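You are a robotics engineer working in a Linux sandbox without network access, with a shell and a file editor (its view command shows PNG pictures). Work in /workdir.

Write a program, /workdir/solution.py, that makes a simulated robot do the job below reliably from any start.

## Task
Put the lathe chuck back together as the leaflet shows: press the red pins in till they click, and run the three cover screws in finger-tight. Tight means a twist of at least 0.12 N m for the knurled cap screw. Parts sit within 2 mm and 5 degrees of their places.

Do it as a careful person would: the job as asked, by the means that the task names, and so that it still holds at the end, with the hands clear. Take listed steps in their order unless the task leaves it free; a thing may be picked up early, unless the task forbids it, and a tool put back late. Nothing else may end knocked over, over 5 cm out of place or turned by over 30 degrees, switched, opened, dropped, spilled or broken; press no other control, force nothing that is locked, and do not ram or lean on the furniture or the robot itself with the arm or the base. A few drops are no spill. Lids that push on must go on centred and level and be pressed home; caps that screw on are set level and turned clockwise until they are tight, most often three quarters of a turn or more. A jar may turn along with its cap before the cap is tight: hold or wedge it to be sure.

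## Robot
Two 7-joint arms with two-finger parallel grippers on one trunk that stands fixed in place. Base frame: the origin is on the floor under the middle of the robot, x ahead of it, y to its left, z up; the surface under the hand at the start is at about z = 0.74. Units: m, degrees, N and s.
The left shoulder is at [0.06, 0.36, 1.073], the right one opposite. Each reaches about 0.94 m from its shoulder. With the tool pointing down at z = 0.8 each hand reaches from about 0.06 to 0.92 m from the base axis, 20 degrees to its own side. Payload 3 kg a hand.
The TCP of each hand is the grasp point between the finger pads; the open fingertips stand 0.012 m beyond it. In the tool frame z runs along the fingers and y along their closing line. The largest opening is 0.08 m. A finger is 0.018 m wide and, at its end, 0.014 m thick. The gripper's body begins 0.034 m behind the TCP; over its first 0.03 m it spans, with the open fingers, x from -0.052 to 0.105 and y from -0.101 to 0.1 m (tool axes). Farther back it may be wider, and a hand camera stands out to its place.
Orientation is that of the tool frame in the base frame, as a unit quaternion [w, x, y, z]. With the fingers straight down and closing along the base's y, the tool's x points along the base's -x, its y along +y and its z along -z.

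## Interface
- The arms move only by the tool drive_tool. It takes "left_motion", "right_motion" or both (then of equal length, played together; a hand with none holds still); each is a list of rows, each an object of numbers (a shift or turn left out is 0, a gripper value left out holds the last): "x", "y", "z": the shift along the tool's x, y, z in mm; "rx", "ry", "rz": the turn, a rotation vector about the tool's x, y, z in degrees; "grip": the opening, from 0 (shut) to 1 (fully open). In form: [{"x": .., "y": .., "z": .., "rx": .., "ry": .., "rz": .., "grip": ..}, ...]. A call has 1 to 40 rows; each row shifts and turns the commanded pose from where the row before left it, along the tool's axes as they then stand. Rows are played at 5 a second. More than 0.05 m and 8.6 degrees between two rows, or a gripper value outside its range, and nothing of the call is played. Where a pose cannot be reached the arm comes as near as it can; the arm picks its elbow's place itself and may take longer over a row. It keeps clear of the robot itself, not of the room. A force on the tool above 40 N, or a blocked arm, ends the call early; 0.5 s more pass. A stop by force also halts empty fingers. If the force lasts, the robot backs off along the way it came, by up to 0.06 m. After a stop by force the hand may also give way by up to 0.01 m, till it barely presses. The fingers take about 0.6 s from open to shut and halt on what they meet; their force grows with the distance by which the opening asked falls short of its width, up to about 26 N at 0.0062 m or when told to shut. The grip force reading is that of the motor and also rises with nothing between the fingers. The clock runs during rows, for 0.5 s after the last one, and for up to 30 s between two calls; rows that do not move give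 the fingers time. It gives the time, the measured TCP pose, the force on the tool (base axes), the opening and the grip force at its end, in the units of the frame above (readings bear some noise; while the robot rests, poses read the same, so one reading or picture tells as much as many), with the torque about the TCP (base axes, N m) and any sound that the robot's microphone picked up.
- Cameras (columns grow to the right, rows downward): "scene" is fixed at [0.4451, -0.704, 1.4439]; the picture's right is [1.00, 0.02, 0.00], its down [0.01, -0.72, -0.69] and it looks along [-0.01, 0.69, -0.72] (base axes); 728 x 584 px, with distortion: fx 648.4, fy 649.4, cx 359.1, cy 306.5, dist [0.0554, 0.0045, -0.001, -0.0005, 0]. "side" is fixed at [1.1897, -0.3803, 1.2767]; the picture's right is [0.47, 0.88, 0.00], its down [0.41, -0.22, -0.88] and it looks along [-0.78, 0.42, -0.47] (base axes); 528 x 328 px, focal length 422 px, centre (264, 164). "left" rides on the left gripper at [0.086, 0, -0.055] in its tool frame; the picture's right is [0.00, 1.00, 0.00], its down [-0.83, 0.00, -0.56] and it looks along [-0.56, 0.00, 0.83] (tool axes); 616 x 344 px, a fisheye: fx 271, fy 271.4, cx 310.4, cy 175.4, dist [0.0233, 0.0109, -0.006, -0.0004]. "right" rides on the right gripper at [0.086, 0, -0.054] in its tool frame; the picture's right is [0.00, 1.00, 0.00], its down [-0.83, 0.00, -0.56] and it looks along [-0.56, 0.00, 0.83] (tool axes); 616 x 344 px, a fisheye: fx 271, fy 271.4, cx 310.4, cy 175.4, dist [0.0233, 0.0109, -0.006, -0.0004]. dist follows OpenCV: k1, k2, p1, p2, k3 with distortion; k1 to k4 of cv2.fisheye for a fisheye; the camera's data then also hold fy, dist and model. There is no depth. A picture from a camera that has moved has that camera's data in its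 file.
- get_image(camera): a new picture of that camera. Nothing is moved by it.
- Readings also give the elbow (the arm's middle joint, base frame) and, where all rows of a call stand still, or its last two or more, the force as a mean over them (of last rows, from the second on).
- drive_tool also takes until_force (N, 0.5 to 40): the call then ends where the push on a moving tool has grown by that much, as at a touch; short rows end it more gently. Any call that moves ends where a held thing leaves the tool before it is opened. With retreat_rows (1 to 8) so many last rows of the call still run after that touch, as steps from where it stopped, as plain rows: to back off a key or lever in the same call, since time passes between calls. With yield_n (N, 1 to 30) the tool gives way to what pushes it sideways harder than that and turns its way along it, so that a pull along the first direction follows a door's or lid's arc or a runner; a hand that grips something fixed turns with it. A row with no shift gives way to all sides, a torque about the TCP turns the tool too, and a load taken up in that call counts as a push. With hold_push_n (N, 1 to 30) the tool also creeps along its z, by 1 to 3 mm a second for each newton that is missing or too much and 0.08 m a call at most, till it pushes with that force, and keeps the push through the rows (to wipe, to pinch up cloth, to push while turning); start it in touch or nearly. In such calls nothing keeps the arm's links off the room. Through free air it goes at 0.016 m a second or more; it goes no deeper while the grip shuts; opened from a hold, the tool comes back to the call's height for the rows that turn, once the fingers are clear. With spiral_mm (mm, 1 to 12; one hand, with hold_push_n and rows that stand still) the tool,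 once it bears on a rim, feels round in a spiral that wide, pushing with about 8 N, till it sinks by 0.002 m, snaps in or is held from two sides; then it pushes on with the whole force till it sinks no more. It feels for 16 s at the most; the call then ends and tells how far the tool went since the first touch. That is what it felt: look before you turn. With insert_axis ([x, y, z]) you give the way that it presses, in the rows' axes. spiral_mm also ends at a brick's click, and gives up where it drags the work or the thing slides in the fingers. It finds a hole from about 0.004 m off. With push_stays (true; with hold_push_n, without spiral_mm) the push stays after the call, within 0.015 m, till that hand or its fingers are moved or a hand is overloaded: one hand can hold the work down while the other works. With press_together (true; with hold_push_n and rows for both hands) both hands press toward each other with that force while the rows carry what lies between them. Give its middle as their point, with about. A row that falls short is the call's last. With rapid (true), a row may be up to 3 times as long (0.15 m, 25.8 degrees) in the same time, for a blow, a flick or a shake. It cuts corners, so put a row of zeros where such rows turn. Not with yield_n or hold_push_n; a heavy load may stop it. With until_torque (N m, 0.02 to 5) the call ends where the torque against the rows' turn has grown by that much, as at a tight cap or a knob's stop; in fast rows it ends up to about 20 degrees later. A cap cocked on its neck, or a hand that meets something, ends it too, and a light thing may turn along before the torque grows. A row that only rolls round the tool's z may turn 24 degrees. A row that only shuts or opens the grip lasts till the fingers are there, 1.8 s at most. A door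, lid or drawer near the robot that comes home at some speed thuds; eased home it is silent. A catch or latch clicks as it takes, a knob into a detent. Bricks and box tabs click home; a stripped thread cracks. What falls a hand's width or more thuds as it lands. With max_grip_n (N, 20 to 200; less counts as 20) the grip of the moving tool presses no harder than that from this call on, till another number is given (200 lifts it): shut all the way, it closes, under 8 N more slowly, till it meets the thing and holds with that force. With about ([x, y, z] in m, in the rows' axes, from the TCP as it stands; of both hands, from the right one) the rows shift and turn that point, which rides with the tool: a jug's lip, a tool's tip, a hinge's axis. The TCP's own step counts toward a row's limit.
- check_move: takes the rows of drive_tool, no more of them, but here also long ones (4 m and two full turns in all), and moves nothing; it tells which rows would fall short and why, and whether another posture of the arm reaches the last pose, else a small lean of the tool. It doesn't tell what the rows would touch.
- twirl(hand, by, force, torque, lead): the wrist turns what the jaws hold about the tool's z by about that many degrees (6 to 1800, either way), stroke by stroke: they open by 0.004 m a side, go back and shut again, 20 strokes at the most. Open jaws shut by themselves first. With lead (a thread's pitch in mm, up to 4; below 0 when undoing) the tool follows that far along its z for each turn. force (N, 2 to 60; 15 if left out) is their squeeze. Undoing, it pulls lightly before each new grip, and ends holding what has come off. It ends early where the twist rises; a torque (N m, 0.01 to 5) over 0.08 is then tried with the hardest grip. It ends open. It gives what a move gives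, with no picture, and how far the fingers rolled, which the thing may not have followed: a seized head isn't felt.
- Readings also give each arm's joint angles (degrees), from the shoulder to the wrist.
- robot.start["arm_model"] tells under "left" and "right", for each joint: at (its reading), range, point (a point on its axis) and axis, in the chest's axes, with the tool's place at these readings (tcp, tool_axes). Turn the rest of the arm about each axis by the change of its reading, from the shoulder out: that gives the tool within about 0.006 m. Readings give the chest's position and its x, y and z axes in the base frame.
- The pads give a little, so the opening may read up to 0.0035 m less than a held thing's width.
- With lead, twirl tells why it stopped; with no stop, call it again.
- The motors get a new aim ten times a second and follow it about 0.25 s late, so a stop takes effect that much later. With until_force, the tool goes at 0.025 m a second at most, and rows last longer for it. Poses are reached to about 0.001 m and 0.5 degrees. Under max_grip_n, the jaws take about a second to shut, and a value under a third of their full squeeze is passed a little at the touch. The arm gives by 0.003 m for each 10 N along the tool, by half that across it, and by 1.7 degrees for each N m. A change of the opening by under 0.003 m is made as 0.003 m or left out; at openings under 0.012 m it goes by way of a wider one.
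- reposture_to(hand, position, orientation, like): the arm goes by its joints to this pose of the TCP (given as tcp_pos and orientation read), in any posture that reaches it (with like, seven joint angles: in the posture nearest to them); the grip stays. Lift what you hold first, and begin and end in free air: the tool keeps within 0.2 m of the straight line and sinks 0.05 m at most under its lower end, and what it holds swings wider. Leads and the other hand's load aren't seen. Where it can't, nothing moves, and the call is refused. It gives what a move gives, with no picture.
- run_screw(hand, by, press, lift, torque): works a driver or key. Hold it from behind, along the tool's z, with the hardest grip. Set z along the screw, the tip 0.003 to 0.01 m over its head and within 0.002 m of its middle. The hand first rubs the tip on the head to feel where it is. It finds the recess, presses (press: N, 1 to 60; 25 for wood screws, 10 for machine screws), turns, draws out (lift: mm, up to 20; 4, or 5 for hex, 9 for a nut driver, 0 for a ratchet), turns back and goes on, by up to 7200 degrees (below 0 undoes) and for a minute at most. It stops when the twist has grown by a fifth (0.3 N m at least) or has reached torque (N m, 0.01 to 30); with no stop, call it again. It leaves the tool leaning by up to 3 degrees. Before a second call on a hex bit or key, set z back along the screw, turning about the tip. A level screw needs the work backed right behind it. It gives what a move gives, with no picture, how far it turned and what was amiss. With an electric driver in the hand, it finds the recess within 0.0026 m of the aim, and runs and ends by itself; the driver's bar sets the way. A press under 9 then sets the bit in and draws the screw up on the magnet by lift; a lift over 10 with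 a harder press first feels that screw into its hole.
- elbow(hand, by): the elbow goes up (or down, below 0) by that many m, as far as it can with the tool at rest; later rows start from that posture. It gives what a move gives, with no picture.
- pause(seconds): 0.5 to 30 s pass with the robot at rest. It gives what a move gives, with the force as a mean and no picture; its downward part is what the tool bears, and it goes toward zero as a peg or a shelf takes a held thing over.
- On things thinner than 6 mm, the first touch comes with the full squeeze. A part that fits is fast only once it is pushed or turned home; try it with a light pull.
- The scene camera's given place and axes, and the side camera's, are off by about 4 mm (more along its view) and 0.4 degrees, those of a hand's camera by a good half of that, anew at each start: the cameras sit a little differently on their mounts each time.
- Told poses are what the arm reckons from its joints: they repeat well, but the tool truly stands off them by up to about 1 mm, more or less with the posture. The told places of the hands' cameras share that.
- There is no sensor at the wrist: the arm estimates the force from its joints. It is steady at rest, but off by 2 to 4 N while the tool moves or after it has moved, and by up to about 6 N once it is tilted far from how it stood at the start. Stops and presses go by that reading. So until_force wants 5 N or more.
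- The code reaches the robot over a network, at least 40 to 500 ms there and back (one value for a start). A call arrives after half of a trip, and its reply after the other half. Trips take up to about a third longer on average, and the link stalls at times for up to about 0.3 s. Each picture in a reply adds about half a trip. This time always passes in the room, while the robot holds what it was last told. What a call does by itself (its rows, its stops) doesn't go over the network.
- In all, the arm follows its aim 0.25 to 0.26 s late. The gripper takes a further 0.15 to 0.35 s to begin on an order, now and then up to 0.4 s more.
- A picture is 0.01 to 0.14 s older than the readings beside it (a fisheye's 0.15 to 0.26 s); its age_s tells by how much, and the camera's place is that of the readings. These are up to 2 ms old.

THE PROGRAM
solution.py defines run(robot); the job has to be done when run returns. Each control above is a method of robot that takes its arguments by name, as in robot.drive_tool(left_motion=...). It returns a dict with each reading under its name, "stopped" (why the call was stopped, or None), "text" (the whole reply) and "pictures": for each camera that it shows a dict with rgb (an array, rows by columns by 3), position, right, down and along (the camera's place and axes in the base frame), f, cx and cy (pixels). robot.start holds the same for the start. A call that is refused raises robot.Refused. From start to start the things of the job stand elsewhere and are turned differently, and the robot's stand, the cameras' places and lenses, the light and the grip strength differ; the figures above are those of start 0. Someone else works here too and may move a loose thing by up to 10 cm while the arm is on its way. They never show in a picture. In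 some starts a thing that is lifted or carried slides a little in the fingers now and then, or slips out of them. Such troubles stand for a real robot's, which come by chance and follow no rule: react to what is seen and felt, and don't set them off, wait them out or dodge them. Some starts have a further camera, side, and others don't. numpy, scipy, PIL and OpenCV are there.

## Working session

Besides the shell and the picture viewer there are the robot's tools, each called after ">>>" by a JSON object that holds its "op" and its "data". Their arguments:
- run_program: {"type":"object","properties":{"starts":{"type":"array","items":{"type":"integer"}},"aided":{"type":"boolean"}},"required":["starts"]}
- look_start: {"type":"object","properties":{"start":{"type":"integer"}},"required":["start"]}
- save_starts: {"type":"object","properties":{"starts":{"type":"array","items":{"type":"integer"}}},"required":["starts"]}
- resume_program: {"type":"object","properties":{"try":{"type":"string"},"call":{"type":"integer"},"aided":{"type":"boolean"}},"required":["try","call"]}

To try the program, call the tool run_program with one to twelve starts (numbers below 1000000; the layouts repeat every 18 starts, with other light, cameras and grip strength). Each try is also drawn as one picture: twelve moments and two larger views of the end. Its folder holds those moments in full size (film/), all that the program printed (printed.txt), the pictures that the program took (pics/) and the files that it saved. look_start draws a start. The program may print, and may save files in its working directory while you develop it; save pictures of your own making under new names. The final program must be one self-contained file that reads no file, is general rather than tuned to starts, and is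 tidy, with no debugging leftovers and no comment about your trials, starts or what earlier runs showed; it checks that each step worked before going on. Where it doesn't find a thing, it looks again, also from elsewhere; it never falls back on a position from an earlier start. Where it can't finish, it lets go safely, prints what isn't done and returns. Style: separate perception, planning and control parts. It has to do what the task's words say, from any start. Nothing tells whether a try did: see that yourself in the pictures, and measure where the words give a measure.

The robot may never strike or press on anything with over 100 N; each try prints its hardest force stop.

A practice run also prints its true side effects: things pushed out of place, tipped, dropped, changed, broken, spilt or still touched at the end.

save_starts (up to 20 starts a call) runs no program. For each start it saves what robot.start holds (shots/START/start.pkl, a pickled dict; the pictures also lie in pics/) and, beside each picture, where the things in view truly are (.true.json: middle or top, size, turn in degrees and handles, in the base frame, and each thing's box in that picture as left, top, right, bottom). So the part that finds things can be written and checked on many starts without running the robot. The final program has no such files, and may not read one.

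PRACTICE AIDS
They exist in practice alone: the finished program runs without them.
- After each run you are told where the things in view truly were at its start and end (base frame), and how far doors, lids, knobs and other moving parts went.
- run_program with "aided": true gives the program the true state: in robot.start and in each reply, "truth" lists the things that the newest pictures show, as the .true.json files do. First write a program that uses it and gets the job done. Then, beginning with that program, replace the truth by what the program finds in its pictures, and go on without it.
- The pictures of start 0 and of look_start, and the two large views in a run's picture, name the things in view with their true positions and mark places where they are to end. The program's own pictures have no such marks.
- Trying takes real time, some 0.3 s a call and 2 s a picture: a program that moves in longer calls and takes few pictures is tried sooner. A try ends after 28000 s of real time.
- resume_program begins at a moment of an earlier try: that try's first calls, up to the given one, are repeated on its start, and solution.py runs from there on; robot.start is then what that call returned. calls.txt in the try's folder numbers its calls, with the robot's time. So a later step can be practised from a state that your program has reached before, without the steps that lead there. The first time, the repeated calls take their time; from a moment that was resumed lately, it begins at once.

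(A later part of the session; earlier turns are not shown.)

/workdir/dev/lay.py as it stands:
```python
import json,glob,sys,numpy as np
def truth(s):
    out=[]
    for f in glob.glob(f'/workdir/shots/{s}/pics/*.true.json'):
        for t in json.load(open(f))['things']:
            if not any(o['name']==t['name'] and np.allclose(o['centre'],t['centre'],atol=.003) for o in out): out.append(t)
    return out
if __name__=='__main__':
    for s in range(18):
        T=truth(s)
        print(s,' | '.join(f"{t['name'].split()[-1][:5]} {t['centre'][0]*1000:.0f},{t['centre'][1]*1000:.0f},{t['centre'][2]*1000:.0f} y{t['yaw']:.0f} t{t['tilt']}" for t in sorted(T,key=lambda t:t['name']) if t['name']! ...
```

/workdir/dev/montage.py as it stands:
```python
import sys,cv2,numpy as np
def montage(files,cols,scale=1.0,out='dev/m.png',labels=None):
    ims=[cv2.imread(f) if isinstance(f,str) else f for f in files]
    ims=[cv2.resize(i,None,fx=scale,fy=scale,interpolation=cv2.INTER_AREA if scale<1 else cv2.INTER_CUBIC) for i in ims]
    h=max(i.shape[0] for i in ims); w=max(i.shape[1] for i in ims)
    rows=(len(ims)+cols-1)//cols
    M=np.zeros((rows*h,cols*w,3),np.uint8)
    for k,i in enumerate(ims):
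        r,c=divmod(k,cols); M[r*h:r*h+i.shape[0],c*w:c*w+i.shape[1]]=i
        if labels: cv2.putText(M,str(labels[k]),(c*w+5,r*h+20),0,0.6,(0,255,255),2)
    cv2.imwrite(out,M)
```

View /workdir/dev/m.png

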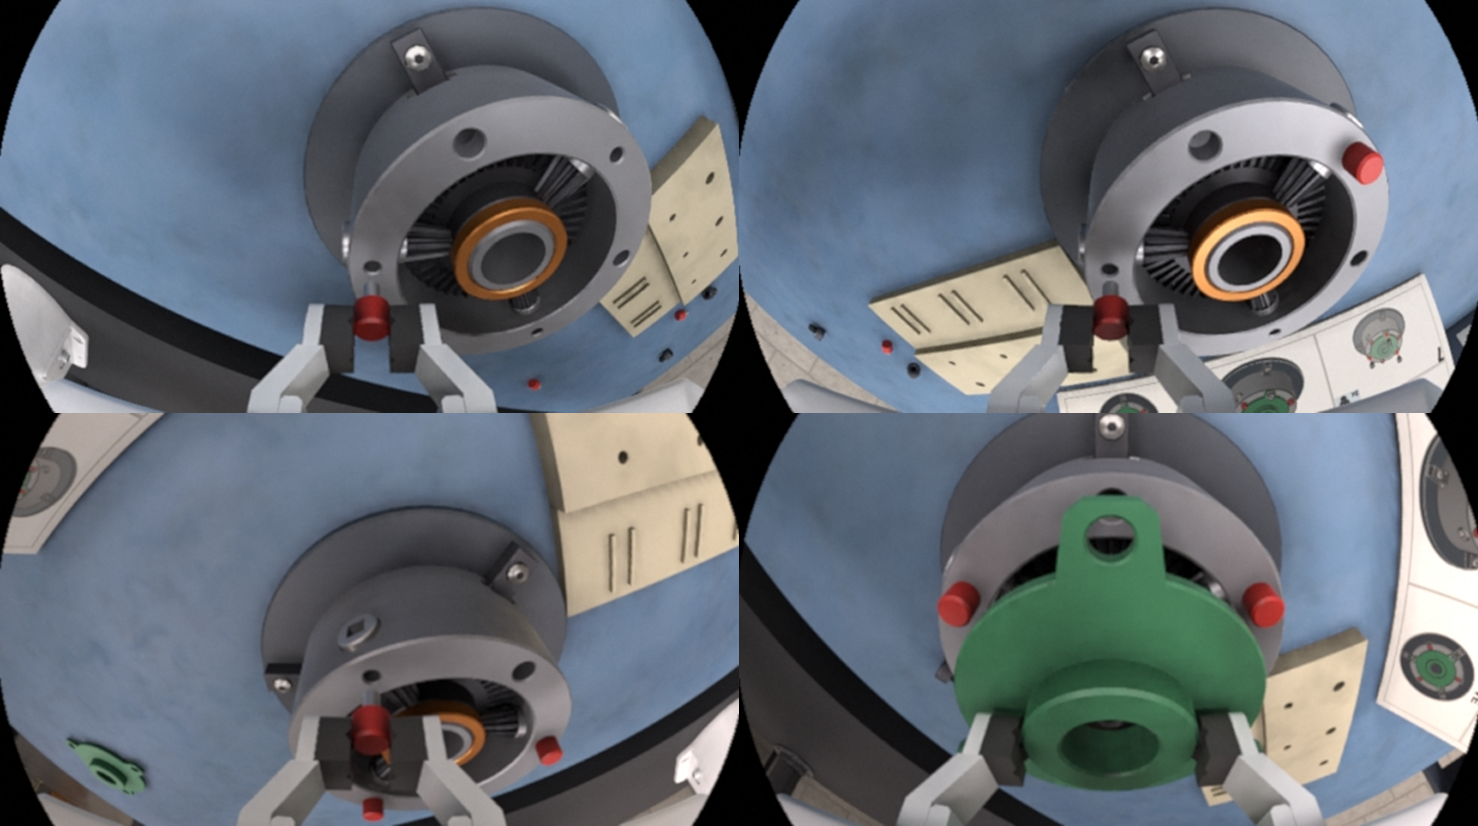

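```bash
cd /workdir && cat src/h_control.py
```

```text
# ======================================================================================================
# Control: one arm's moves, grip and camera
# ======================================================================================================

class Link:
    """The robot, and its latest readings."""

    def __init__(self, robot):
        self.robot, self.reply = robot, robot.start

    def heard(self, sound):
        return any(line.startswith("heard") and sound in line for line in self.reply["text"].splitlines())

    def call(self, tool, **arguments):
        try:
            self.reply = getattr(self.robot, tool)(**arguments)
        except self.robot.Refused as refusal:
            raise NoWay("the robot refused a move: %s" % refusal) from refusal
        return self.reply


class Arm:
    def __init__(self, link, planner, side, kinematics):
        self.link, self.planner, self.side, self.kinematics = link, planner, side, kinematics
        self.sign, self.other, self.parked = 1 if side == "left" else -1, None, False
        self.mount, self.mount_score = CAMERA_MOUNT, 0.0
        self.chuck = None  # the chuck's pose by this arm's own reckoning
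        self.load = None  # (shape, pose in the tool's frame) of what it holds
        self.way_out = []  # poses through which it can leave the tight place it is in

    def reading(self, name):
        return np.array(self.link.reply["%s_%s" % (self.side, name)], float)

    @property
    def tool(self):
        w, x, y, z = self.reading("orientation")
        return frame(Rotation.from_quat([x, y, z, w]).as_matrix(), 1000 * self.reading("tcp_pos"))

    @property
    def joints(self):
        return self.reading("joint angles")

    @property
    def opening(self):
        return 1000 * float(self.reading("width"))

    def look(self):
        picture = self.link.robot.get_image(camera=self.side)["pictures"][self.side]
        return View(picture, self.tool, self.mount, self.opening)

    def call(self, tool, **arguments):
        """Runs one of the robot's moves, and tells why it was stopped, if it was."""
        self.parked = False
        stopped = self.link.call(tool, **arguments)["stopped"]
        if self.load and (self.opening < 2.5 or "left the tool" in (stopped or "")):
            shape, self.load = self.load[0], None
            raise Lost("the %s slipped out of the fingers" % shape.name)
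        return stopped

    def drive(self, rows, **options):
        return self.call("drive_tool", **{self.side + "_motion": rows}, **options)

    def grip(self, opening):
        if abs(opening - self.opening) > 1.5:
            self.drive([{"grip": float(np.clip(opening / FULL_OPENING, 0, 1))}])

    def close_on(self, width):
        """Shuts the fingers, and tells whether they hold something of this width, or of any if it is None."""
        self.grip(0)
        return self.opening > 2.5 if width is None else -3.2 < self.opening - width < 1

    def release(self, opening):
        """Lets go; tells what twist about the vertical went off the hand. The torque reading drifts while the arm
        moves, but not while only the fingers do."""
        self.load, before = None, self.reading("ft_torque")
        self.grip(opening)
        return (before - self.reading("ft_torque"))[2]

    def rows_through(self, poses):
        steps = [difference(a, b) for a, b in zip([self.tool] + list(poses), poses)]
        return [dict(zip(("x", "y", "z", "rx", "ry", "rz"), map(float, step))) for step in steps]

    def rows_to(self, goal, step):
        change = difference(self.tool, goal)
        count = int(np.clip(np.ceil(max(np.linalg.norm(change[:3]) / step, np.linalg.norm(change[3:]) / 8)), 1, 39))
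        return self.rows_through(self.tool @ motion(change * np.linspace(0, 1, count + 1)[1:, None])) + [{}]

    def move(self, goal, step=25.0):
        """A straight move through free air."""
        stopped = self.drive(self.rows_to(goal, step))
        if stopped:
            raise Setback("a move of the %s hand was stopped: %s" % (self.side, stopped))

    def settle(self, goal, within=0.8):
        """Moves to a goal nearby and works off what error is left."""
        for gain in (1, 0.7, 0.7):
            error = difference(self.tool, goal)
            if np.linalg.norm(error[:3]) < within and np.linalg.norm(error[3:]) < 0.7 * within:
                break
            self.move(self.tool @ motion(gain * error), 15)

    def feel(self, goal, force, step=3.0):
        """Moves towards the goal until it meets this force; tells how far short of the goal it ended."""
        way, short = unit(place(goal) - place(self.tool)), np.inf
        for _ in range(4):
            stopped = self.drive(self.rows_to(goal, step), until_force=force)
            before, short = short, float((place(goal) - place(self.tool)) @ way)
            if not stopped or short < 1 or before - short < 0.8:
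                break
        return short

    def search(self, way, force, width):
        """Presses along a direction of the base frame and feels round in a spiral for the hole."""
        self.drive([{}] * 4, hold_push_n=force, spiral_mm=width, insert_axis=list(map(float, way @ self.tool[:3, :3])))

    def withdraw(self):
        while self.way_out:
            self.move(self.way_out.pop(0), 15)

    def reposture(self, pose, joints):
        x, y, z, w = map(float, Rotation.from_matrix(pose[:3, :3]).as_quat())
        stopped = self.call("reposture_to", hand=self.side, position=list(map(float, place(pose) / 1000)),
                            orientation=[w, x, y, z], like=list(map(float, joints)))
        if stopped:
            raise Setback("a move of the %s hand was stopped: %s" % (self.side, stopped))

    def travel(self, goal):
        """Goes to a pose by a planned route, and by another one if the robot refuses that."""
        refused = []
        while len(refused) < 8:
            stops, leg = self.planner.route(self, goal, refused), np.zeros((2, 7))
            try:
                for pose, joints in stops:
                    if joints is not None:
                        leg = np.array([self.joints, joints])
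                        self.reposture(pose, joints)
                    elif np.abs(difference(self.tool, pose)).max() > 3:
                        self.move(pose)
                return
            except NoWay:
                refused.append(leg)
        raise NoWay("the robot refuses every way for the %s hand" % self.side)

    def travel_to_any(self, goals):
        for goal in goals:
            with suppress(NoWay):
                return self.travel(goal)
        raise NoWay("the %s hand cannot get there" % self.side)

    def park(self):
        if not self.parked:
            self.travel(downward(vector(400, 470 * self.sign, 1050), 180))
            self.parked = True

    def take_turn(self):
        """Has the other hand make room; if this one hems it in, this one leaves first."""
        try:
            self.other.park()
        except NoWay:
            self.park()
            self.other.park()

    def close_views(self, target, distances, ignore=()):
        """Two pictures of a place from different sides."""
        self.take_turn()
        self.grip(FULL_OPENING)
        views = []
        for _ in range(2):
            self.travel_to_any(self.planner.viewpoints(self, target, views, distances, ignore))
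            views.append(self.look())
        return views
```

```bash
cd /workdir && cat src/d_scene.py; cat dev/core.py; cat dev/tail.py; cut -c1-170 runs/032_start7203/calls.txt | sed -n 55,120p
```

```text
# ======================================================================================================
# Perception: what stands where on the table
# ======================================================================================================

class Part:
    """A part of the job, where it was last seen, and whether it has been put in its place."""

    def __init__(self, shape, pose, fitted=False):
        self.shape, self.pose, self.fitted = shape, pose, fitted

    @property
    def centre(self):
        return apply(self.pose, self.shape.middle * Z)


class Scene:
    """The chuck (from the middle of its rim), the parts block, the leaflet and the parts."""

    def __init__(self):
        self.chuck = self.block = self.leaflet = self.free_table = None
        self.back_wall = 900.0  # the x beyond which the bench's back and its shelves stand
        self.parts = []
        self.dismissed = []  # (shape, place) where a close look found no such part
        self.troubles = []  # places where fetching a part went wrong
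        self.misses = []  # tool poses in which the fingers got no hold

    def loose(self, shape):
        return [part for part in self.parts if part.shape is shape and not part.fitted]

    def trouble_with(self, part):
        return sum(level_distance(part.centre, spot) < 20 for spot in self.troubles)

    def easiest(self, shape):
        """The loose part of this kind that has given the least trouble and lies nearest to the chuck."""
        return min(self.loose(shape),
                   key=lambda part: (self.trouble_with(part), level_distance(part.centre, place(self.chuck))))

    def support(self, points):
        """The height of the table, chuck or block under the points."""
        height = np.full(np.shape(points)[:-1], TABLE)
        if self.chuck is not None:
            discs = [part for part in self.parts if part.fitted and isinstance(part.shape, Disc)]
            for part in [Part(CHUCK, self.chuck)] + discs:
                top = part.shape.top_at(level_distance(points, place(part.pose)))
                height = np.maximum(height, part.pose[2, 3] + top)
        if self.block is not None:
            local = apply(inverse(self.block), points)
            over = (np.abs(local[..., :2]) < np.array(BLOCK_SIZE) / 2).all(-1)
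            height = np.where(over, TABLE + np.where(local[..., 0] > BLOCK_RISER, *BLOCK_STEPS[::-1]), height)
        return height

    def clearance(self, points, ignore=()):
        """The distance from each point to the nearest thing that stands on the table, up to about 60 mm.
        Until the table has been seen, the leaflet may stand anywhere on its far side."""
        flat = points.reshape(-1, 3)
        room = np.minimum(self.back_wall - flat[:, 0], 200)
        if self.chuck is None:
            room = np.minimum(room, np.maximum(flat[:, 2] - TABLE - LEAFLET_SIZE[2], 450 - flat[:, 0]))
        for pose, extent, distance in self.obstacles(ignore):
            near = np.flatnonzero((flat[:, 2] < pose[2, 3] + extent + 60)
                                  & (np.abs(flat[:, :2] - place(pose)[:2]) < extent + 60).all(1))
            if len(near):
                room[near] = np.minimum(room[near], distance(apply(inverse(pose), flat[near])))
        return room.reshape(points.shape[:-1])

    def sight(self, eyes, target, ignore=()):
        """How far the line of sight from each eye to the target keeps from the things on the table."""
        line = target + np.linspace(0.06, 0.7, 22)[:, None] * (eyes - target)[..., None, :]
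        return self.clearance(line, ignore).min(-1)

    def over_chuck(self, point, margin=0.0):
        return self.chuck is not None and level_distance(point, place(self.chuck)) < RIM_RADIUS + margin

    def obstacles(self, ignore):
        if self.chuck is not None:
            yield self.chuck, PLATE_RADIUS, chuck_distance
        if self.block is not None:
            yield self.block, BLOCK_SIZE[1], block_distance
        if self.leaflet is not None:
            yield self.leaflet, LEAFLET_SIZE[2], leaflet_distance
        for part in self.parts:
            if part not in ignore:
                yield part.pose, max(part.shape.radius, part.shape.tip), part.shape.distance


def chuck_distance(points):
    clamps = [box_distance(apply(turn(Z, -angle), points), (RIM_RADIUS, -8, PLATE_TOP), (97, 8, PLATE_TOP + 12))
              for angle in SCREW_ANGLES]
    return np.min(clamps + [tube_distance(points, -RIM_HEIGHT, PLATE_TOP, PLATE_RADIUS),
                            tube_distance(points, PLATE_TOP, CAVITY_FLOOR, RIM_RADIUS),
                            tube_distance(points, PLATE_TOP, 0, RIM_RADIUS, CAVITY_RADIUS),
                            tube_distance(points, PLATE_TOP, -4, 19)], 0)


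def block_distance(points):
    x, y = np.array(BLOCK_SIZE) / 2
    rails = [box_distance(points, (-69, side - 11, 0), (-38, side + 11, RAIL_HEIGHT)) for side in CRADLE_PLACES]
    return np.min(rails + [box_distance(points, (-x, -y, 0), (x, y, BLOCK_STEPS[0])),
                           box_distance(points, (BLOCK_RISER, -y, 0), (x, y, BLOCK_STEPS[1]))], 0)


def leaflet_distance(points):
    half, height = LEAFLET_SIZE[0] / 2, LEAFLET_SIZE[2]
    off_face = ((np.abs(points[:, 0]) - half) * height + points[:, 2] * half) / np.hypot(half, height)
    return np.max([off_face, np.abs(points[:, 1]) - LEAFLET_SIZE[1] / 2, points[:, 2] - height], 0) - 2


def hull_mask(view, points):
    mask = np.zeros(view.rgb.shape[:2], np.uint8)
    cv2.fillConvexPoly(mask, cv2.convexHull(view.project(points).round().astype(np.int32)), 1)
    return mask


def hidden_mask(view, scene):
    """Where the fingers, the leaflet and the chuck's body hide the table in a picture."""
    rows, columns = np.indices(view.rgb.shape[:2])
    tip = view.project(apply(view.tool, vector(PAD_HALF, view.opening / 2 - 6, FINGERTIP + 4)))
    mask = ((rows > tip[1]) & (np.abs(columns - view.centre[0]) > tip[0] - view.centre[0])).astype(np.uint8)
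    if scene.chuck is not None:
        rim = (RIM_RADIUS + 3) * heading(np.arange(0, 360, 10))
        mask |= hull_mask(view, apply(scene.chuck, np.vstack([rim + 2 * Z, rim + (PLATE_TOP + 12) * Z])))
    if scene.leaflet is not None:
        depth, width, height = LEAFLET_SIZE
        up, side = combinations(np.linspace(0, 1, 8), (-1, 1))
        for along in np.linspace(-width / 2 + 17, width / 2 - 17, 11):
            mask |= hull_mask(view, apply(scene.leaflet, np.vstack(
                [vector(side * (depth / 2 * (1 - up) + 5), along + end, up * (height + 6)) for end in (-23, 23)])))
    return mask


class Chart:
    """The views laid together as seen from straight above, and how far each cell looks like each kind of surface."""
    CELL = 2.5
    GRID = vector(*np.meshgrid(np.arange(150, 1150, CELL), np.arange(-720, 720, CELL), indexing="ij"))

    def __init__(self, views, scene, height):
        self.points = self.GRID + vector(z=height)
        total, weights = 0, 1e-6
        for view in views:
            pixels, sight = view.project(self.points), place(view.pose) - self.points
            seen = view.in_picture(pixels) & (view.sample(pixels, hidden_mask(view, scene) * np.float32(1)) == 0)
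            tone = tone_of(view.rgb)
            around = cv2.medianBlur(np.clip(45 * tone[..., 2], 0, 255).astype(np.uint8), 41) / np.float32(45)
            layers = view.sample(pixels, np.dstack([tone, tone[..., 2] - around]))
            layers[..., :3] -= self.table_tone(layers[seen][:, :3])
            weight = seen * (400 * sight[..., 2] / (sight ** 2).sum(-1)) ** 4
            total, weights = total + layers * weight[..., None], weights + weight
        red, blue, light, contrast = np.moveaxis(total / weights[..., None], -1, 0)
        warm = ramp(red - blue, 0.10, 0.22)
        self.table = (weights > 1e-3) * (1 - warm) * ramp(-red - blue, 0.42, 0.22) * ramp(light, -0.9, -0.5)
        on_table = self.table_top()
        red, blue, contrast, warm = red * on_table, blue * on_table, contrast * on_table, warm * on_table
        self.red = ramp(red + blue, 0.2, 0.6)
        self.green = ramp(-red - blue, 0.22, 0.42)
        self.orange = ramp(np.minimum(red, -blue), 0.22, 0.36)
        self.beige = ramp(-blue, 0.21, 0.27) * ramp(red, 0.08, 0.16) * (1 - self.orange)
        self.grey = warm * ramp(-blue, 0.29, 0.23) * (1 - self.red)
        self.pale, self.dusky = self.grey * ramp(light, -0.6, -0.2), self.grey * ramp(light, 0.1, -0.25)
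        self.dark = ramp(contrast, -0.15, -0.65) * (1 - self.red) * (1 - self.green) * (1 - self.orange)
        self.table *= on_table * (1 - self.dark)

    def table_top(self):
        """The cells within the table's outline."""
        solid = cv2.morphologyEx((self.table > 0.5).astype(np.uint8), cv2.MORPH_OPEN, np.ones((15, 15), np.uint8))
        if solid.any():
            cv2.fillConvexPoly(solid, cv2.convexHull(cv2.findNonZero(solid)), 1)
        return solid

    @staticmethod
    def table_tone(tones):
        """The table is the large, bright, blue surface."""
        tones = tones[tones[:, 2] > np.percentile(tones[:, 2], 90) - 0.9]
        blueness = tones[:, 1] - tones[:, 0]
        return np.median(tones[blueness > np.percentile(blueness, 92) - 0.14], 0)

    def mean(self, layer, region, extent, yaw=0.0):
        """The mean of a layer over a region, given as a test of (x, y), laid on every cell in turn."""
        steps = np.arange(-int(extent / self.CELL), int(extent / self.CELL) + 1) * self.CELL
        local = apply(turn(Z, -yaw), vector(*np.meshgrid(steps, steps, indexing="ij")))
        kernel = region(local[..., 0], local[..., 1]).astype(np.float32)
        return cv2.filter2D(layer.astype(np.float32), -1, kernel / kernel.sum(), borderType=cv2.BORDER_CONSTANT)

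    def ring_mean(self, layer, inner, outer):
        return self.mean(layer, lambda x, y: (np.hypot(x, y) >= inner) & (np.hypot(x, y) <= outer), outer)

    def box_mean(self, layer, x_range, half_width, yaw):
        return self.mean(layer, lambda x, y: (x >= x_range[0]) & (x <= x_range[1]) & (np.abs(y) <= half_width),
                         np.hypot(np.abs(x_range).max(), half_width), yaw)

    def peaks(self, score_at, least, count, apart, yaws=(0.0,)):
        """The best places by a score that may depend on the yaw, as poses on the chart's surface."""
        scores = np.array([score_at(yaw) for yaw in yaws[:len(yaws) if count > 0 else 1]])
        best, found = scores.max(0), []
        while len(found) < count and best.max() > least:
            cell = np.unravel_index(best.argmax(), best.shape)
            found.append(upright(self.points[cell], yaws[scores[:, cell[0], cell[1]].argmax()]))
            best[level_distance(self.points, self.points[cell]) < apart] = 0
        return found


ON_TABLE = (8, 8, 0.5, 0.01, 0.01, 5)


def likeliest(shape, views, guesses, known, reach):
    """The best of some guesses at a thing on the table, or where it was known to be if none of them fits."""
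    guesses = list(guesses) + ([] if known is None else [known])
    fit = best_fit(shape, views, guesses, ON_TABLE, reach) if guesses else None
    return fit.pose if fit and fit.score > shape.least_score else known


def find_leaflet(views, chart, known):
    front, half = -LEAFLET_SIZE[0] / 2, LEAFLET_SIZE[1] / 2

    def score(yaw):
        foot = chart.box_mean(chart.pale, (front, front + 40), half, yaw)
        return 2 * foot - chart.box_mean(chart.pale, (front - 30, front + 40), half + 30, yaw) - 0.5
    guesses = [peak @ shift(y=along) for peak in chart.peaks(score, 0.25, 2, 80, np.arange(-40, 41, 4))
               for along in range(-60, 61, 20)]
    return likeliest(LEAFLET, views, guesses, known, 8)


def find_block(views, chart, known):
    x, y = np.array(BLOCK_SIZE) / 2
    peaks = chart.peaks(lambda yaw: chart.box_mean(chart.beige, (-x, x), y, yaw), 0.45, 1, 1, range(0, 180, 6))
    guesses = [raised(peak, TABLE - peak[2, 3]) @ turn(Z, yaw) for peak in peaks for yaw in (0, 180, -4, 176, 4, 184)]
    return likeliest(BLOCK, views, guesses, known, 5)


def find_chuck(views, scene):
    chart = Chart(views, scene, TABLE + RIM_HEIGHT)
    score = chart.ring_mean(chart.pale, 50, RIM_RADIUS) - chart.ring_mean(chart.pale, 105, 135)
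    guesses = [peak @ shift(*nudge) @ turn(Z, yaw) for peak in chart.peaks(lambda _: score, 0.25, 2, 100)
               for nudge in ((0, 0), (12, 0), (-12, 0), (0, 12), (0, -12)) for yaw in (0, 30)]
    if not guesses:
        return None
    centred = best_fit(CHUCK, views, guesses, (10, 10, 1, 0.01, 0.01, 5), reach=7)
    fit = best_fit(CHUCK, views, centred.pose @ turn(Z, np.arange(0, 120, 5)), (2, 2, 1, 0.01, 0.01, 3), reach=2.5)
    return fit.pose if fit.score > 0.17 else None


def cradles(block):
    """The poses in which the block's three cradles hold a pinion."""
    return block @ lying(vector(-66.3, CRADLE_PLACES, CRADLE_HEIGHT), 0)


def find_discs(views, chart, wanted):
    def band(layer, inner, outer):
        return chart.ring_mean(layer, inner, outer) - chart.ring_mean(layer, outer + 7, outer + 16)

    shining = np.maximum(chart.orange, chart.beige)
    scores = {GEAR: lambda: band(np.maximum(chart.dusky, 0.6 * chart.grey), 24, 47),
              RING: lambda: np.maximum(band(chart.orange, 20, 26),
                                       band(shining, 20, 26) - chart.ring_mean(shining, 0, 14)),
              COVER: lambda: chart.ring_mean(chart.green, 18, 50)}
    for shape in wanted:
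        yaws = np.arange(0, 120, 12) if shape is COVER else [0]
        guesses = [raised(peak, -7) @ turn(Z, yaw)
                   for peak in chart.peaks(lambda _: scores[shape](), 0.2, 3, 60) for yaw in yaws]
        fit = best_fit(shape, views, guesses, (6, 6, 3, 3, 3, 6)) if guesses else None
        if fit and fit.score > shape.least_score:
            yield Part(shape, fit.pose)


def find_rods(chart, scene, wanted):
    """The likeliest places of the pinions, pins and screws. A close look has to tell how each one lies."""
    def away_from(parts, gap):
        return np.min([np.ones(chart.points.shape[:2])] + [
            part.shape.distance(apply(inverse(part.pose), chart.points)) > gap for part in parts], 0)

    def guesses(shape, score_at, least, apart, yaws=(0.0,)):
        doubt = 0.6 ** sum(level_distance(chart.points, spot) < 12 for kind, spot in scene.dismissed if kind is shape)
        count = wanted.get(shape, 0) - sum(part.shape is shape for part in found)
        return [Part(shape, lying(place(peak), yaw_of(peak)) @ shift(z=-shape.middle))
                for peak in chart.peaks(lambda yaw: doubt * clear * score_at(yaw), least, count, apart, yaws)]

    plain = chuck_distance(apply(inverse(scene.chuck), chart.points)) > 3
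    steel, found = np.maximum(chart.grey, chart.dark), []
    if scene.block is not None:
        cradled = [Part(PINION, pose) for pose in cradles(scene.block)]
        found += [part for part in cradled if steel[away_from([part], -1) == 0].mean() > 0.55]
        plain = plain * away_from(cradled, 9)
        on_block = apply(inverse(scene.block), chart.points)[..., :2]
        off_outline = np.abs((np.abs(on_block) - np.array(BLOCK_SIZE) / 2).max(-1))
        steel = np.where(off_outline < 9, chart.dark, steel)
        for hole in apply(scene.block, BLOCK_HOLES):
            plain = plain * (level_distance(chart.points, hole) > 7)
    bare = np.maximum(chart.table, scene.support(chart.points) > TABLE)
    clear = away_from(scene.parts, 3) * ramp(chart.ring_mean(bare, 14, 45), 0.25, 0.5)
    clear *= chart.points[..., 0] < scene.back_wall - 30
    bar = steel * away_from(found, 9) * (level_distance(chart.points, place(scene.chuck)) > PLATE_RADIUS + 2)
    standing = 0.3 * ramp(chart.ring_mean(bar * plain * (1 - chart.red), 0, 8), 0.2, 0.7)
    found += guesses(PINION, lambda yaw: np.maximum(
        1.3 * chart.box_mean(bar, (-21, 21), 7, yaw) - 0.8 * chart.box_mean(bar, (-32, 32), 20, yaw), standing),
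        0.15, 35, range(0, 180, 15))
    dark = chart.dark * plain * away_from(found, 4)
    found += guesses(PIN, lambda _: chart.ring_mean(chart.red, 0, 5), 0.12, 14)
    return found + guesses(SCREW, lambda _: chart.ring_mean(dark, 0, 8) - chart.ring_mean(dark, 18, 26) / 2, 0.15, 18)


def read_scene(scene, views, wanted):
    """Brings the scene up to date from overview pictures. `wanted` tells how many of each part are still loose."""
    known, scene.leaflet = scene.leaflet, None
    chart = Chart(views, scene, TABLE)
    scene.leaflet = find_leaflet(views, chart, known)
    if scene.chuck is None:
        scene.back_wall = max((chart.table_top() * chart.points[..., 0]).max() - 20, scene.back_wall)
        scene.chuck = find_chuck(views, scene)
    if scene.chuck is None:
        return
    scene.block = find_block(views, Chart(views, scene, TABLE + np.mean(BLOCK_STEPS)), scene.block)
    chart = Chart(views, scene, scene.support(Chart.GRID) + 7)
    scene.free_table = chart.points[chart.ring_mean(chart.table, 0, 45) > 0.93] * [1, 1, 0] + TABLE * Z
    scene.parts = [part for part in scene.parts if part.fitted or scene.over_chuck(part.centre)]
    scene.parts += find_discs(views, chart, [shape for shape in (GEAR, RING, COVER) if shape in wanted])
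    scene.parts += find_rods(chart, scene, wanted)


"""Loads src/*.py into one namespace for offline tests."""
import glob,json,sys,time
sys.path.insert(0,'/workdir/dev')
for _f in sorted(glob.glob('/workdir/src/*.py')): exec(compile(open(_f).read(),_f,'exec'))
from montage import montage
from lay import truth
np.set_printoptions(precision=2,suppress=True,linewidth=200)
def told_camera_pose(picture):
    u, _, v = np.linalg.svd(np.array([picture["right"], picture["down"], picture["along"]], float).T)
    return frame(u @ v, 1000 * np.array(picture["position"]))
def pic(f):
    d=json.load(open(f[:-4]+'.json')); d['rgb']=cv2.imread(f)[...,::-1].copy(); return d
import pickle,functools
@functools.cache
def start_of(s): return pickle.load(open(f'/workdir/shots/{s}/start.pkl','rb'))
@functools.cache
def told_mount(s,h):
    st=start_of(s); q=st[h+'_orientation']; T=frame(Rotation.from_quat([*q[1:],q[0]]).as_matrix(),1000*np.array(st[h+'_tcp_pos']))
    return inverse(T)@told_camera_pose(st['pictures'][h])
@functools.cache
def true_mount(s,h): return calibrate_mount([view(f'/workdir/shots/{s}/pics/000_{h}.png',cal=False)]).pose
def view(f,opening=80.,cal=True):
    import re
    s=int(re.search(r'(?:shots/|_start)(\d+)/',f).group(1)); h='left' if 'left' in f.split('/')[-1] else 'right'; p=pic(f)
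    v=View(p,told_camera_pose(p)@inverse(told_mount(s,h)),true_mount(s,h) if cal else told_mount(s,h),opening); v.file=f; return v
COL={0:(255,255,255),1:(0,255,255),2:(255,0,255),3:(255,255,0),4:(0,0,255),5:(0,255,0),6:(0,128,255)}
def overlay(v,items,size=360,margin=12,gamma=.75,box=None):
    """items: (shape,pose) list; crops around the first"""
    pts=[];cols=[]
    for k,(sh,po) in enumerate(items):
        e=sh.outline(apply(inverse(po),place(v.pose))); P=apply(po,e.point); ok=v.sees(P); px=v.project(P)[ok]
        if k==0 and box is None:
            if not len(px): px=np.array([v.centre])
            c=(px.min(0)+px.max(0))/2; h=(px.max(0)-px.min(0)).max()/2+margin; box=(c,h)
        pts+=list(px); cols+=[(200,200,200) if a==b else COL[max(a,b) if min(a,b)==0 else a] for a,b in zip(e.inside[ok],e.outside[ok])]
    c,h=box; s=size/(2*h); M=np.array([[s,0,size/2-s*c[0]],[0,s,size/2-s*c[1]]])
    im=cv2.imread(v.file) if hasattr(v,'file') else v.rgb[...,::-1]
    im=cv2.warpAffine((255*(im/255.)**gamma).astype(np.uint8),M,(size,size),flags=cv2.INTER_CUBIC)
    for p,k in zip(pts,cols): cv2.circle(im,tuple(int(x) for x in np.round((M@np.r_[p,1])*16)),20,k,-1,cv2.LINE_AA,4)
    return im
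def rim_report(shape,items,reach=3):
    """items: (view,pose). Per (z,r) circle: least-squares dz, dr."""
    G={}
    for v,po in items:
        m=match_edges(shape,po,v,reach)
        if not m: continue
        rad=unit(m.point*[1,1,0]); e=lambda d:((v.project(apply(po,m.point+d))-m.pixel)*m.normal).sum(1)
        e0=e(0); J=np.stack([e(.1*Z)-e0,e(.1*rad)-e0],1)*10
        for p,j,r,w in zip(m.point,J,e0,m.weight):
            k=(round(p[2],2),round(np.hypot(*p[:2]),2))
            if any(abs(k[0]-z)<.01 and abs(k[1]-q)<.01 for z,q in zip(shape.z,shape.r)): G.setdefault(k,[]).append((*j,r,w))
    for k,a in sorted(G.items()):
        a=np.array(a); x=np.zeros(2)
        for _ in range(8):
            w=a[:,3]/(1+((a[:,:2]@x+a[:,2])/.7)**2); x=-np.linalg.solve((a[:,:2].T*w)@a[:,:2]+.05*np.eye(2),(a[:,:2].T*w)@a[:,2])
        print('  ',shape.name,(float(k[0]),float(k[1])),'->',np.array(k)+x,'n',len(a),'w',round(a[:,3].mean(),2))
class Run:
    def __init__(s,d):
        s.d=glob.glob(f'/workdir/runs/{d}*')[0] if not d.startswith('/') else d; s.rec=pickle.load(open(s.d+'/rec.pkl','rb'))
        s.files=[f for f in sorted(glob.glob(s.d+'/pics/*.png'),key=lambda f:int(f.split('/')[-1].split('_')[0])) if not f.split('/')[-1].startswith('000')]
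        s.m={}; s.start=int(s.d.split('start')[-1].split('_')[0])
    def side(s,i): return 'left' if 'left' in s.files[i].split('/')[-1] else 'right'
    def view(s,i,mount=None,tool=None,opening='rec'):
        r=s.rec['views'][i]; v=View(pic(s.files[i]),r['tool'] if tool is None else tool,s.mount(s.side(i)) if mount is None else mount,r['opening'] if opening=='rec' else opening); v.file=s.files[i]; return v
    def mount(s,side):
        if side not in s.m: s.m[side]=calibrate_mount([s.view(i,CAMERA_MOUNT) for i in [i for i in range(len(s.rec['views'])) if s.side(i)==side][:2]]).pose
        return s.m[side]
    def fit(s,k):
        f=s.rec['fits'][k]; return SHAPES[f['shape']],[s.view(i,m,t,o) for i,t,m,o in f['views']],f
SHAPES={sh.name:sh for sh in (PIN,SCREW,PINION,GEAR,RING,COVER,CHUCK,BLOCK,LEAFLET)}


# ---- development hooks (not in the final program) ----
import pickle as _pk, time as _time, traceback as _tb
_REC={'views':[],'fits':[]}; _LOG=[]; _DEPTH=[0]; _LINK=[None]
np.set_printoptions(precision=2,suppress=True,linewidth=200)
def log(*a):
    t=_LINK[0].reply.get('time',0) if _LINK[0] else 0
    _LOG.append('%6.1f '%t+' '.join(str(round(float(x),2)) if isinstance(x,(float,np.floating)) else str(x) for x in a))
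def _flush():
    open('log.txt','w').write('\n'.join(_LOG)+'\n'); _pk.dump(_REC,open('rec.pkl','wb'))
_N=[0]
_call=Link.call
def _lcall(self,tool,**kw):
    _LINK[0]=self; _N[0]+=1
    try: r=_call(self,tool,**kw)
    except Setback as e: log('#%d'%_N[0],'REFUSED',tool,kw if tool!='drive_tool' else '',e); raise
    side=kw.get('hand') or ('left' if 'left_motion' in kw else 'right'); rows=kw.get(side+'_motion',[])
    opt={k:v for k,v in kw.items() if k not in ('left_motion','right_motion','hand','position','orientation','like','insert_axis')}
    import re
    extra=[re.sub(r'stopped in row (\d+) \(\w+ hand\): the (force on the tool changed|torque).*',r'STOP\1',l)[:200] for l in r['text'].split('\n') if l and not l.startswith(('left_','right_','time','chest','left joints','right joints','stops so far'))]
    log(' #%d'%_N[0],side[0],'J' if tool!='drive_tool' else 'g' if 'grip' in rows[0] else 'm%d'%len(rows),np.round(1000*np.array(r[side+'_tcp_pos']),1),'F',np.round(r[side+'_force'],1),'w',1000*r[side+'_width'],np.round(r[side+'_joint angles']).astype(int) if tool!='drive_tool' else 'j7 %d'%r[side+'_joint angles'][6],' '.join('%s=%s'%(k[-6:],v) for k,v in opt.items()),' | '.join(extra))
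    return r
Link.call=_lcall
_TRUTH=[None]
def _look(self):
    r=self.link.robot.get_image(camera=self.side); _TRUTH[0]=r.get('truth')
    v=View(r['pictures'][self.side],self.tool,self.mount,self.opening); _REC['views'][-1]['load']=self.load and (self.load[0].name,self.load[1]); return v
Arm.look=_look
_View=View.__init__
def _vinit(self,picture,tool,mount,opening):
    _View(self,picture,tool,mount,opening); _N[0]+=1; self.id=len(_REC['views'])
    _REC['views'].append(dict(call=_N[0],tool=tool,opening=opening,told=np.array([picture[k] for k in ('right','down','along','position')]),truth=_TRUTH[0]))
View.__init__=_vinit
def _wrapfit(fn):
    def f(shape,views,guess,spread,*a,**k):
        _DEPTH[0]+=1
        try: r=fn(shape,views,guess,spread,*a,**k)
        finally: _DEPTH[0]-=1
        if _DEPTH[0]==0:
            g=np.array(guess); one=g if g.ndim==2 else None
            _REC['fits'].append(dict(fn=fn.__name__,shape=shape.name,views=[(v.id,v.tool,v.mount,v.opening) for v in views],guess=g,spread=spread,a=a,k=k,pose=r.pose,score=r.score))
            log('FIT%d'%(len(_REC['fits'])-1),shape.name,'pics',[_REC['views'][v.id]['call'] for v in views],'at',place(r.pose),'axis',axis_of(r.pose),'score',r.score,'moved' if one is not None else '',difference(one,r.pose) if one is not None else '')
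        return r
    return f
fit_shape=_wrapfit(fit_shape); best_fit=_wrapfit(best_fit)
_sb=Setback.__init__
def _sbinit(self,*a): _sb(self,*a); log('SETBACK',*a)
Setback.__init__=_sbinit
_run=run
def run(robot):
    t=_time.process_time()
    try: _run(robot)
    except Exception: log(_tb.format_exc()); print(_tb.format_exc()[-900:])
    finally:
        _flush(); print('cpu %.0f'%(_time.process_time()-t),'calls',_N[0],'pics',len(_REC['views']))
_hh=Job.head_height
def _height(self,arm,seat,yaw):
    h=_hh(self,arm,seat,yaw); log('NOTE height',h); return h
Job.head_height=_height
_rel=Arm.release
def _release(self,o):
    t=_rel(self,o)
    if sys._getframe(1).f_code.co_name=='tighten': log('NOTE twist',t,sys._getframe(1).f_locals['length'])
    return t
import sys
Arm.release=_release
55 115.0 s drive_tool
56 116.6 s reposture_to
57 119.5 s reposture_to
58 121.1 s drive_tool
59 123.7 s reposture_to
60 124.0 s get_image
61 127.6 s reposture_to
62 127.8 s get_image
63 131.6 s reposture_to
64 134.2 s reposture_to
65 134.5 s get_image
66 138.1 s reposture_to
67 138.3 s get_image
68 148.0 s reposture_to
69 150.5 s reposture_to
70 150.7 s get_image
71 155.4 s reposture_to
72 155.6 s get_image
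73 161.2 s drive_tool
74 163.3 s reposture_to
75 163.6 s get_image
76 166.1 s drive_tool
77 168.2 s drive_tool
78 170.0 s drive_tool
79 171.6 s drive_tool
80 173.4 s drive_tool
81 175.1 s reposture_to
82 177.7 s reposture_to
83 179.4 s drive_tool
84 182.7 s reposture_to
85 182.9 s get_image
86 187.7 s reposture_to
87 187.9 s get_image
88 190.8 s reposture_to
89 191.1 s get_image
90 194.4 s reposture_to
91 194.6 s get_image
92 199.7 s reposture_to
93 201.7 s reposture_to
94 201.9 s get_image
95 204.8 s reposture_to
96 205.1 s get_image
97 208.8 s reposture_to
98 211.5 s reposture_to
99 211.7 s get_image
100 215.3 s reposture_to
101 215.5 s get_image
102 222.6 s reposture_to
103 222.8 s get_image
104 226.4 s reposture_to
105 226.6 s get_image
106 228.7 s reposture_to
107 232.9 s reposture_to
108 233.2 s get_image
109 236.6 s reposture_to
110 236.8 s get_image
111 248.8 s reposture_to
112 249.0 s get_image
113 252.8 s reposture_to
114 253.0 s get_image
115 257.2 s reposture_to
116 260.1 s reposture_to
117 260.4 s get_image
118 264.2 s reposture_to
119 264.4 s get_image
120 280.3 s reposture_to
```

>>> {"op": "save_starts", "data": {"starts": [7203]}}

```text
shots/7203: start.pkl, pics/000_scene.true.json, pics/000_right.true.json, pics/000_left.true.json, pics/000_side.true.json
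```

```bash
cd /workdir && cp -r src dev/src_final1 && cat src/a_geometry.py && cat dev/build.py dev/lg.sh && cat dev/x_cov.py && ls runs/032_start7203/pics | grep png | tr '\n' ' '
```

```text
"""Reassembles the lathe chuck: scroll gear, thrust ring, three pinions, three pins, cover, three screws.

Lengths are in mm and angles in degrees; poses are 4x4 matrices, and most helpers also take stacks of them.
The parts of this file: geometry, the known shapes, perception, planning, control, and the job itself.
"""
import copy
from collections import Counter, namedtuple
from contextlib import suppress
from itertools import product

import cv2
import numpy as np
from scipy.spatial import cKDTree
from scipy.spatial.transform import Rotation

# ======================================================================================================
# Geometry
# ======================================================================================================

X, Y, Z = np.eye(3)


def unit(v):
    return v / (np.linalg.norm(v, axis=-1, keepdims=True) + 1e-12)


def vector(x=0.0, y=0.0, z=0.0):
    return np.stack(np.broadcast_arrays(x, y, z), -1).astype(float)


def heading(degrees):
    return vector(np.cos(np.radians(degrees)), np.sin(np.radians(degrees)))


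def wrap(degrees, period=360.0):
    return (degrees + period / 2) % period - period / 2


def ramp(value, low, high):
    return np.clip((value - low) / (high - low), 0, 1)


def combinations(*axes):
    """Every combination of the values given, as one flat array for each argument."""
    return [grid.ravel() for grid in np.meshgrid(*axes, indexing="ij")]


def frame(axes=np.eye(3), origin=np.zeros(3)):
    axes, origin = np.asarray(axes, float), np.asarray(origin, float)
    pose = np.zeros(np.broadcast_shapes(axes.shape[:-2], origin.shape[:-1]) + (4, 4))
    pose[..., :3, :3], pose[..., :3, 3], pose[..., 3, 3] = axes, origin, 1
    return pose


def shift(x=0.0, y=0.0, z=0.0):
    return frame(origin=vector(x, y, z))


def turn(axis, degrees):
    angle = np.radians(np.asarray(degrees, float))[..., None, None]
    cross = np.cross(np.eye(3), np.asarray(axis, float)[..., None, :])
    return frame(np.eye(3) + np.sin(angle) * cross + (1 - np.cos(angle)) * cross @ cross)


def motion(six):
    """The pose of a shift and a rotation vector."""
    return frame(turn(unit(six[..., 3:]), np.linalg.norm(six[..., 3:], axis=-1))[..., :3, :3], six[..., :3])


def difference(start, end):
    """The motion from start to end, in the axes of start."""
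    step = inverse(start) @ end
    return np.r_[step[:3, 3], Rotation.from_matrix(step[:3, :3]).as_rotvec(degrees=True)]


def inverse(pose):
    axes = np.swapaxes(pose[..., :3, :3], -1, -2)
    return frame(axes, -(axes @ pose[..., :3, 3:])[..., 0])


def apply(pose, points):
    """Carries points by a pose; a stack of poses gives a stack of point sets."""
    moved = np.atleast_2d(points) @ np.swapaxes(pose[..., :3, :3], -1, -2) + pose[..., None, :3, 3]
    return moved[..., 0, :] if np.ndim(points) == 1 else moved


def place(pose):
    return pose[..., :3, 3]


def axis_of(pose, index=2):
    return pose[..., :3, index]


def yaw_of(pose, index=0):
    return np.degrees(np.arctan2(pose[..., 1, index], pose[..., 0, index]))


def angle_between(a, b):
    return np.degrees(np.arccos(np.clip((unit(a) * unit(b)).sum(-1), -1, 1)))


def level_distance(a, b):
    return np.linalg.norm((np.asarray(a) - b)[..., :2], axis=-1)


def upright(origin, yaw=0.0):
    return frame(origin=origin) @ turn(Z, yaw)


def lying(origin, yaw, rise=0.0):
    """A pose whose z points along yaw and rises by that angle, with x on top."""
    return upright(origin, yaw) @ turn(Y, -np.asarray(rise)) @ frame(np.stack([Z, -Y, X], 1))


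def downward(origin, yaw, pitch=0.0):
    """A tool pose: fingers down, the camera's side towards yaw, the tips swung to that side by pitch."""
    return upright(origin, yaw) @ turn(Y, -np.asarray(pitch)) @ turn(X, 180)


def raised(pose, height):
    return shift(z=height) @ pose


def box_distance(points, low, high):
    beyond = np.maximum(np.subtract(low, points), points - high)
    return np.linalg.norm(np.maximum(beyond, 0), axis=-1) + np.minimum(beyond.max(-1), 0)


def tube_distance(points, bottom, top, outer, inner=-np.inf):
    radial_axial = np.stack([np.hypot(points[..., 0], points[..., 1]), points[..., 2]], -1)
    return box_distance(radial_axial, (inner, bottom), (outer, top))


import sys,glob
mode=sys.argv[1] if len(sys.argv)>1 else 'debug'
src=''.join(open(f).read() for f in sorted(glob.glob('/workdir/src/*.py'))).rstrip()+'\n'
if mode not in ('debug','final'): src+='\n\n'+open(f'/workdir/dev/{mode}.py').read()
if mode!='final': src+=open('/workdir/dev/tail.py').read()
compile(src,'solution.py','exec'); open('/workdir/solution.py','w').write(src); print(mode,src.count('\n'),'lines')
#!/bin/bash
# lg.sh run from_time to_time : compact log (skips bulk single fits)
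awk -v a=$2 -v b=$3 '{t=substr($0,1,6)+0} t>=a && t<=b' runs/$1/log.txt | awk '/FIT[0-9]+ .* moved \[/ {n++; last=$0; next} {if(n){ if(n<=2) print last; else print "   ..." n " fits"; n=0} print}' | cut -c1-${4:-190}
_ch=Job.check_hold; _once=[]
def _check(self,arm):
    _ch(self,arm)
    if arm.load[0] is COVER and not _once:
        _once.append(1); arm.load=COVER,arm.load[1]@turn(Z,6)
Job.check_hold=_check
000_left.png 000_right.png 000_scene.png 000_side.png 005_left.png 007_left.png 011_right.png 014_right.png 017_right.png 019_right.png 023_left.png 026_left.png 028_left.png 031_left.png 035_left.png 045_left.png 058_left.png 061_left.png 065_left.png 078_left.png 080_left.png 084_right.png 086_right.png 090_left.png 092_left.png 096_left.png 108_left.png 110_left.png 113_left.png 115_left.png 119_left.png 121_left.png 124_right.png 127_right.png 129_right.png 131_right.png 135_left.png 137_left.png 140_left.png 142_left.png 145_right.png 148_right.png 152_left.png 154_left.png 156_left.png 158_left.png 162_left.png 164_left.png 167_right.png 169_right.png 172_right.png 174_right.png 178_left.png 180_left.png 182_left.png 185_left.png 188_right.png 190_right.png 194_left.png 196_left.png 199_right.png 201_right.png 204_right.png 206_right.png 209_left.png 211_left.png 214_left.png 216_left.png 219_right.png 221_right.png 225_left.png 227_left.png 230_right.png 232_right.png 234_right.png 237_right.png 240_left.png 242_left.png 244_left.png 247_left.png 250_right.png 252_right.png 256_left.png 258_left.png 260_left.png 262_left.png 265_right.png 267_right.png 270_right.png 272_right.png 275_left.png 277_left.png 279_left.png 281_left.png 285_right.png 287_right.png 290_left.png 292_left.png 296_right.png 298_right.png 300_right.png 302_right.png 305_left.png 307_left.png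 310_left.png 312_left.png 315_right.png 317_right.png 320_left.png 323_left.png 326_right.png 328_right.png 330_right.png 332_right.png 335_left.png 337_left.png 340_left.png 342_left.png 345_right.png 347_right.png 
```

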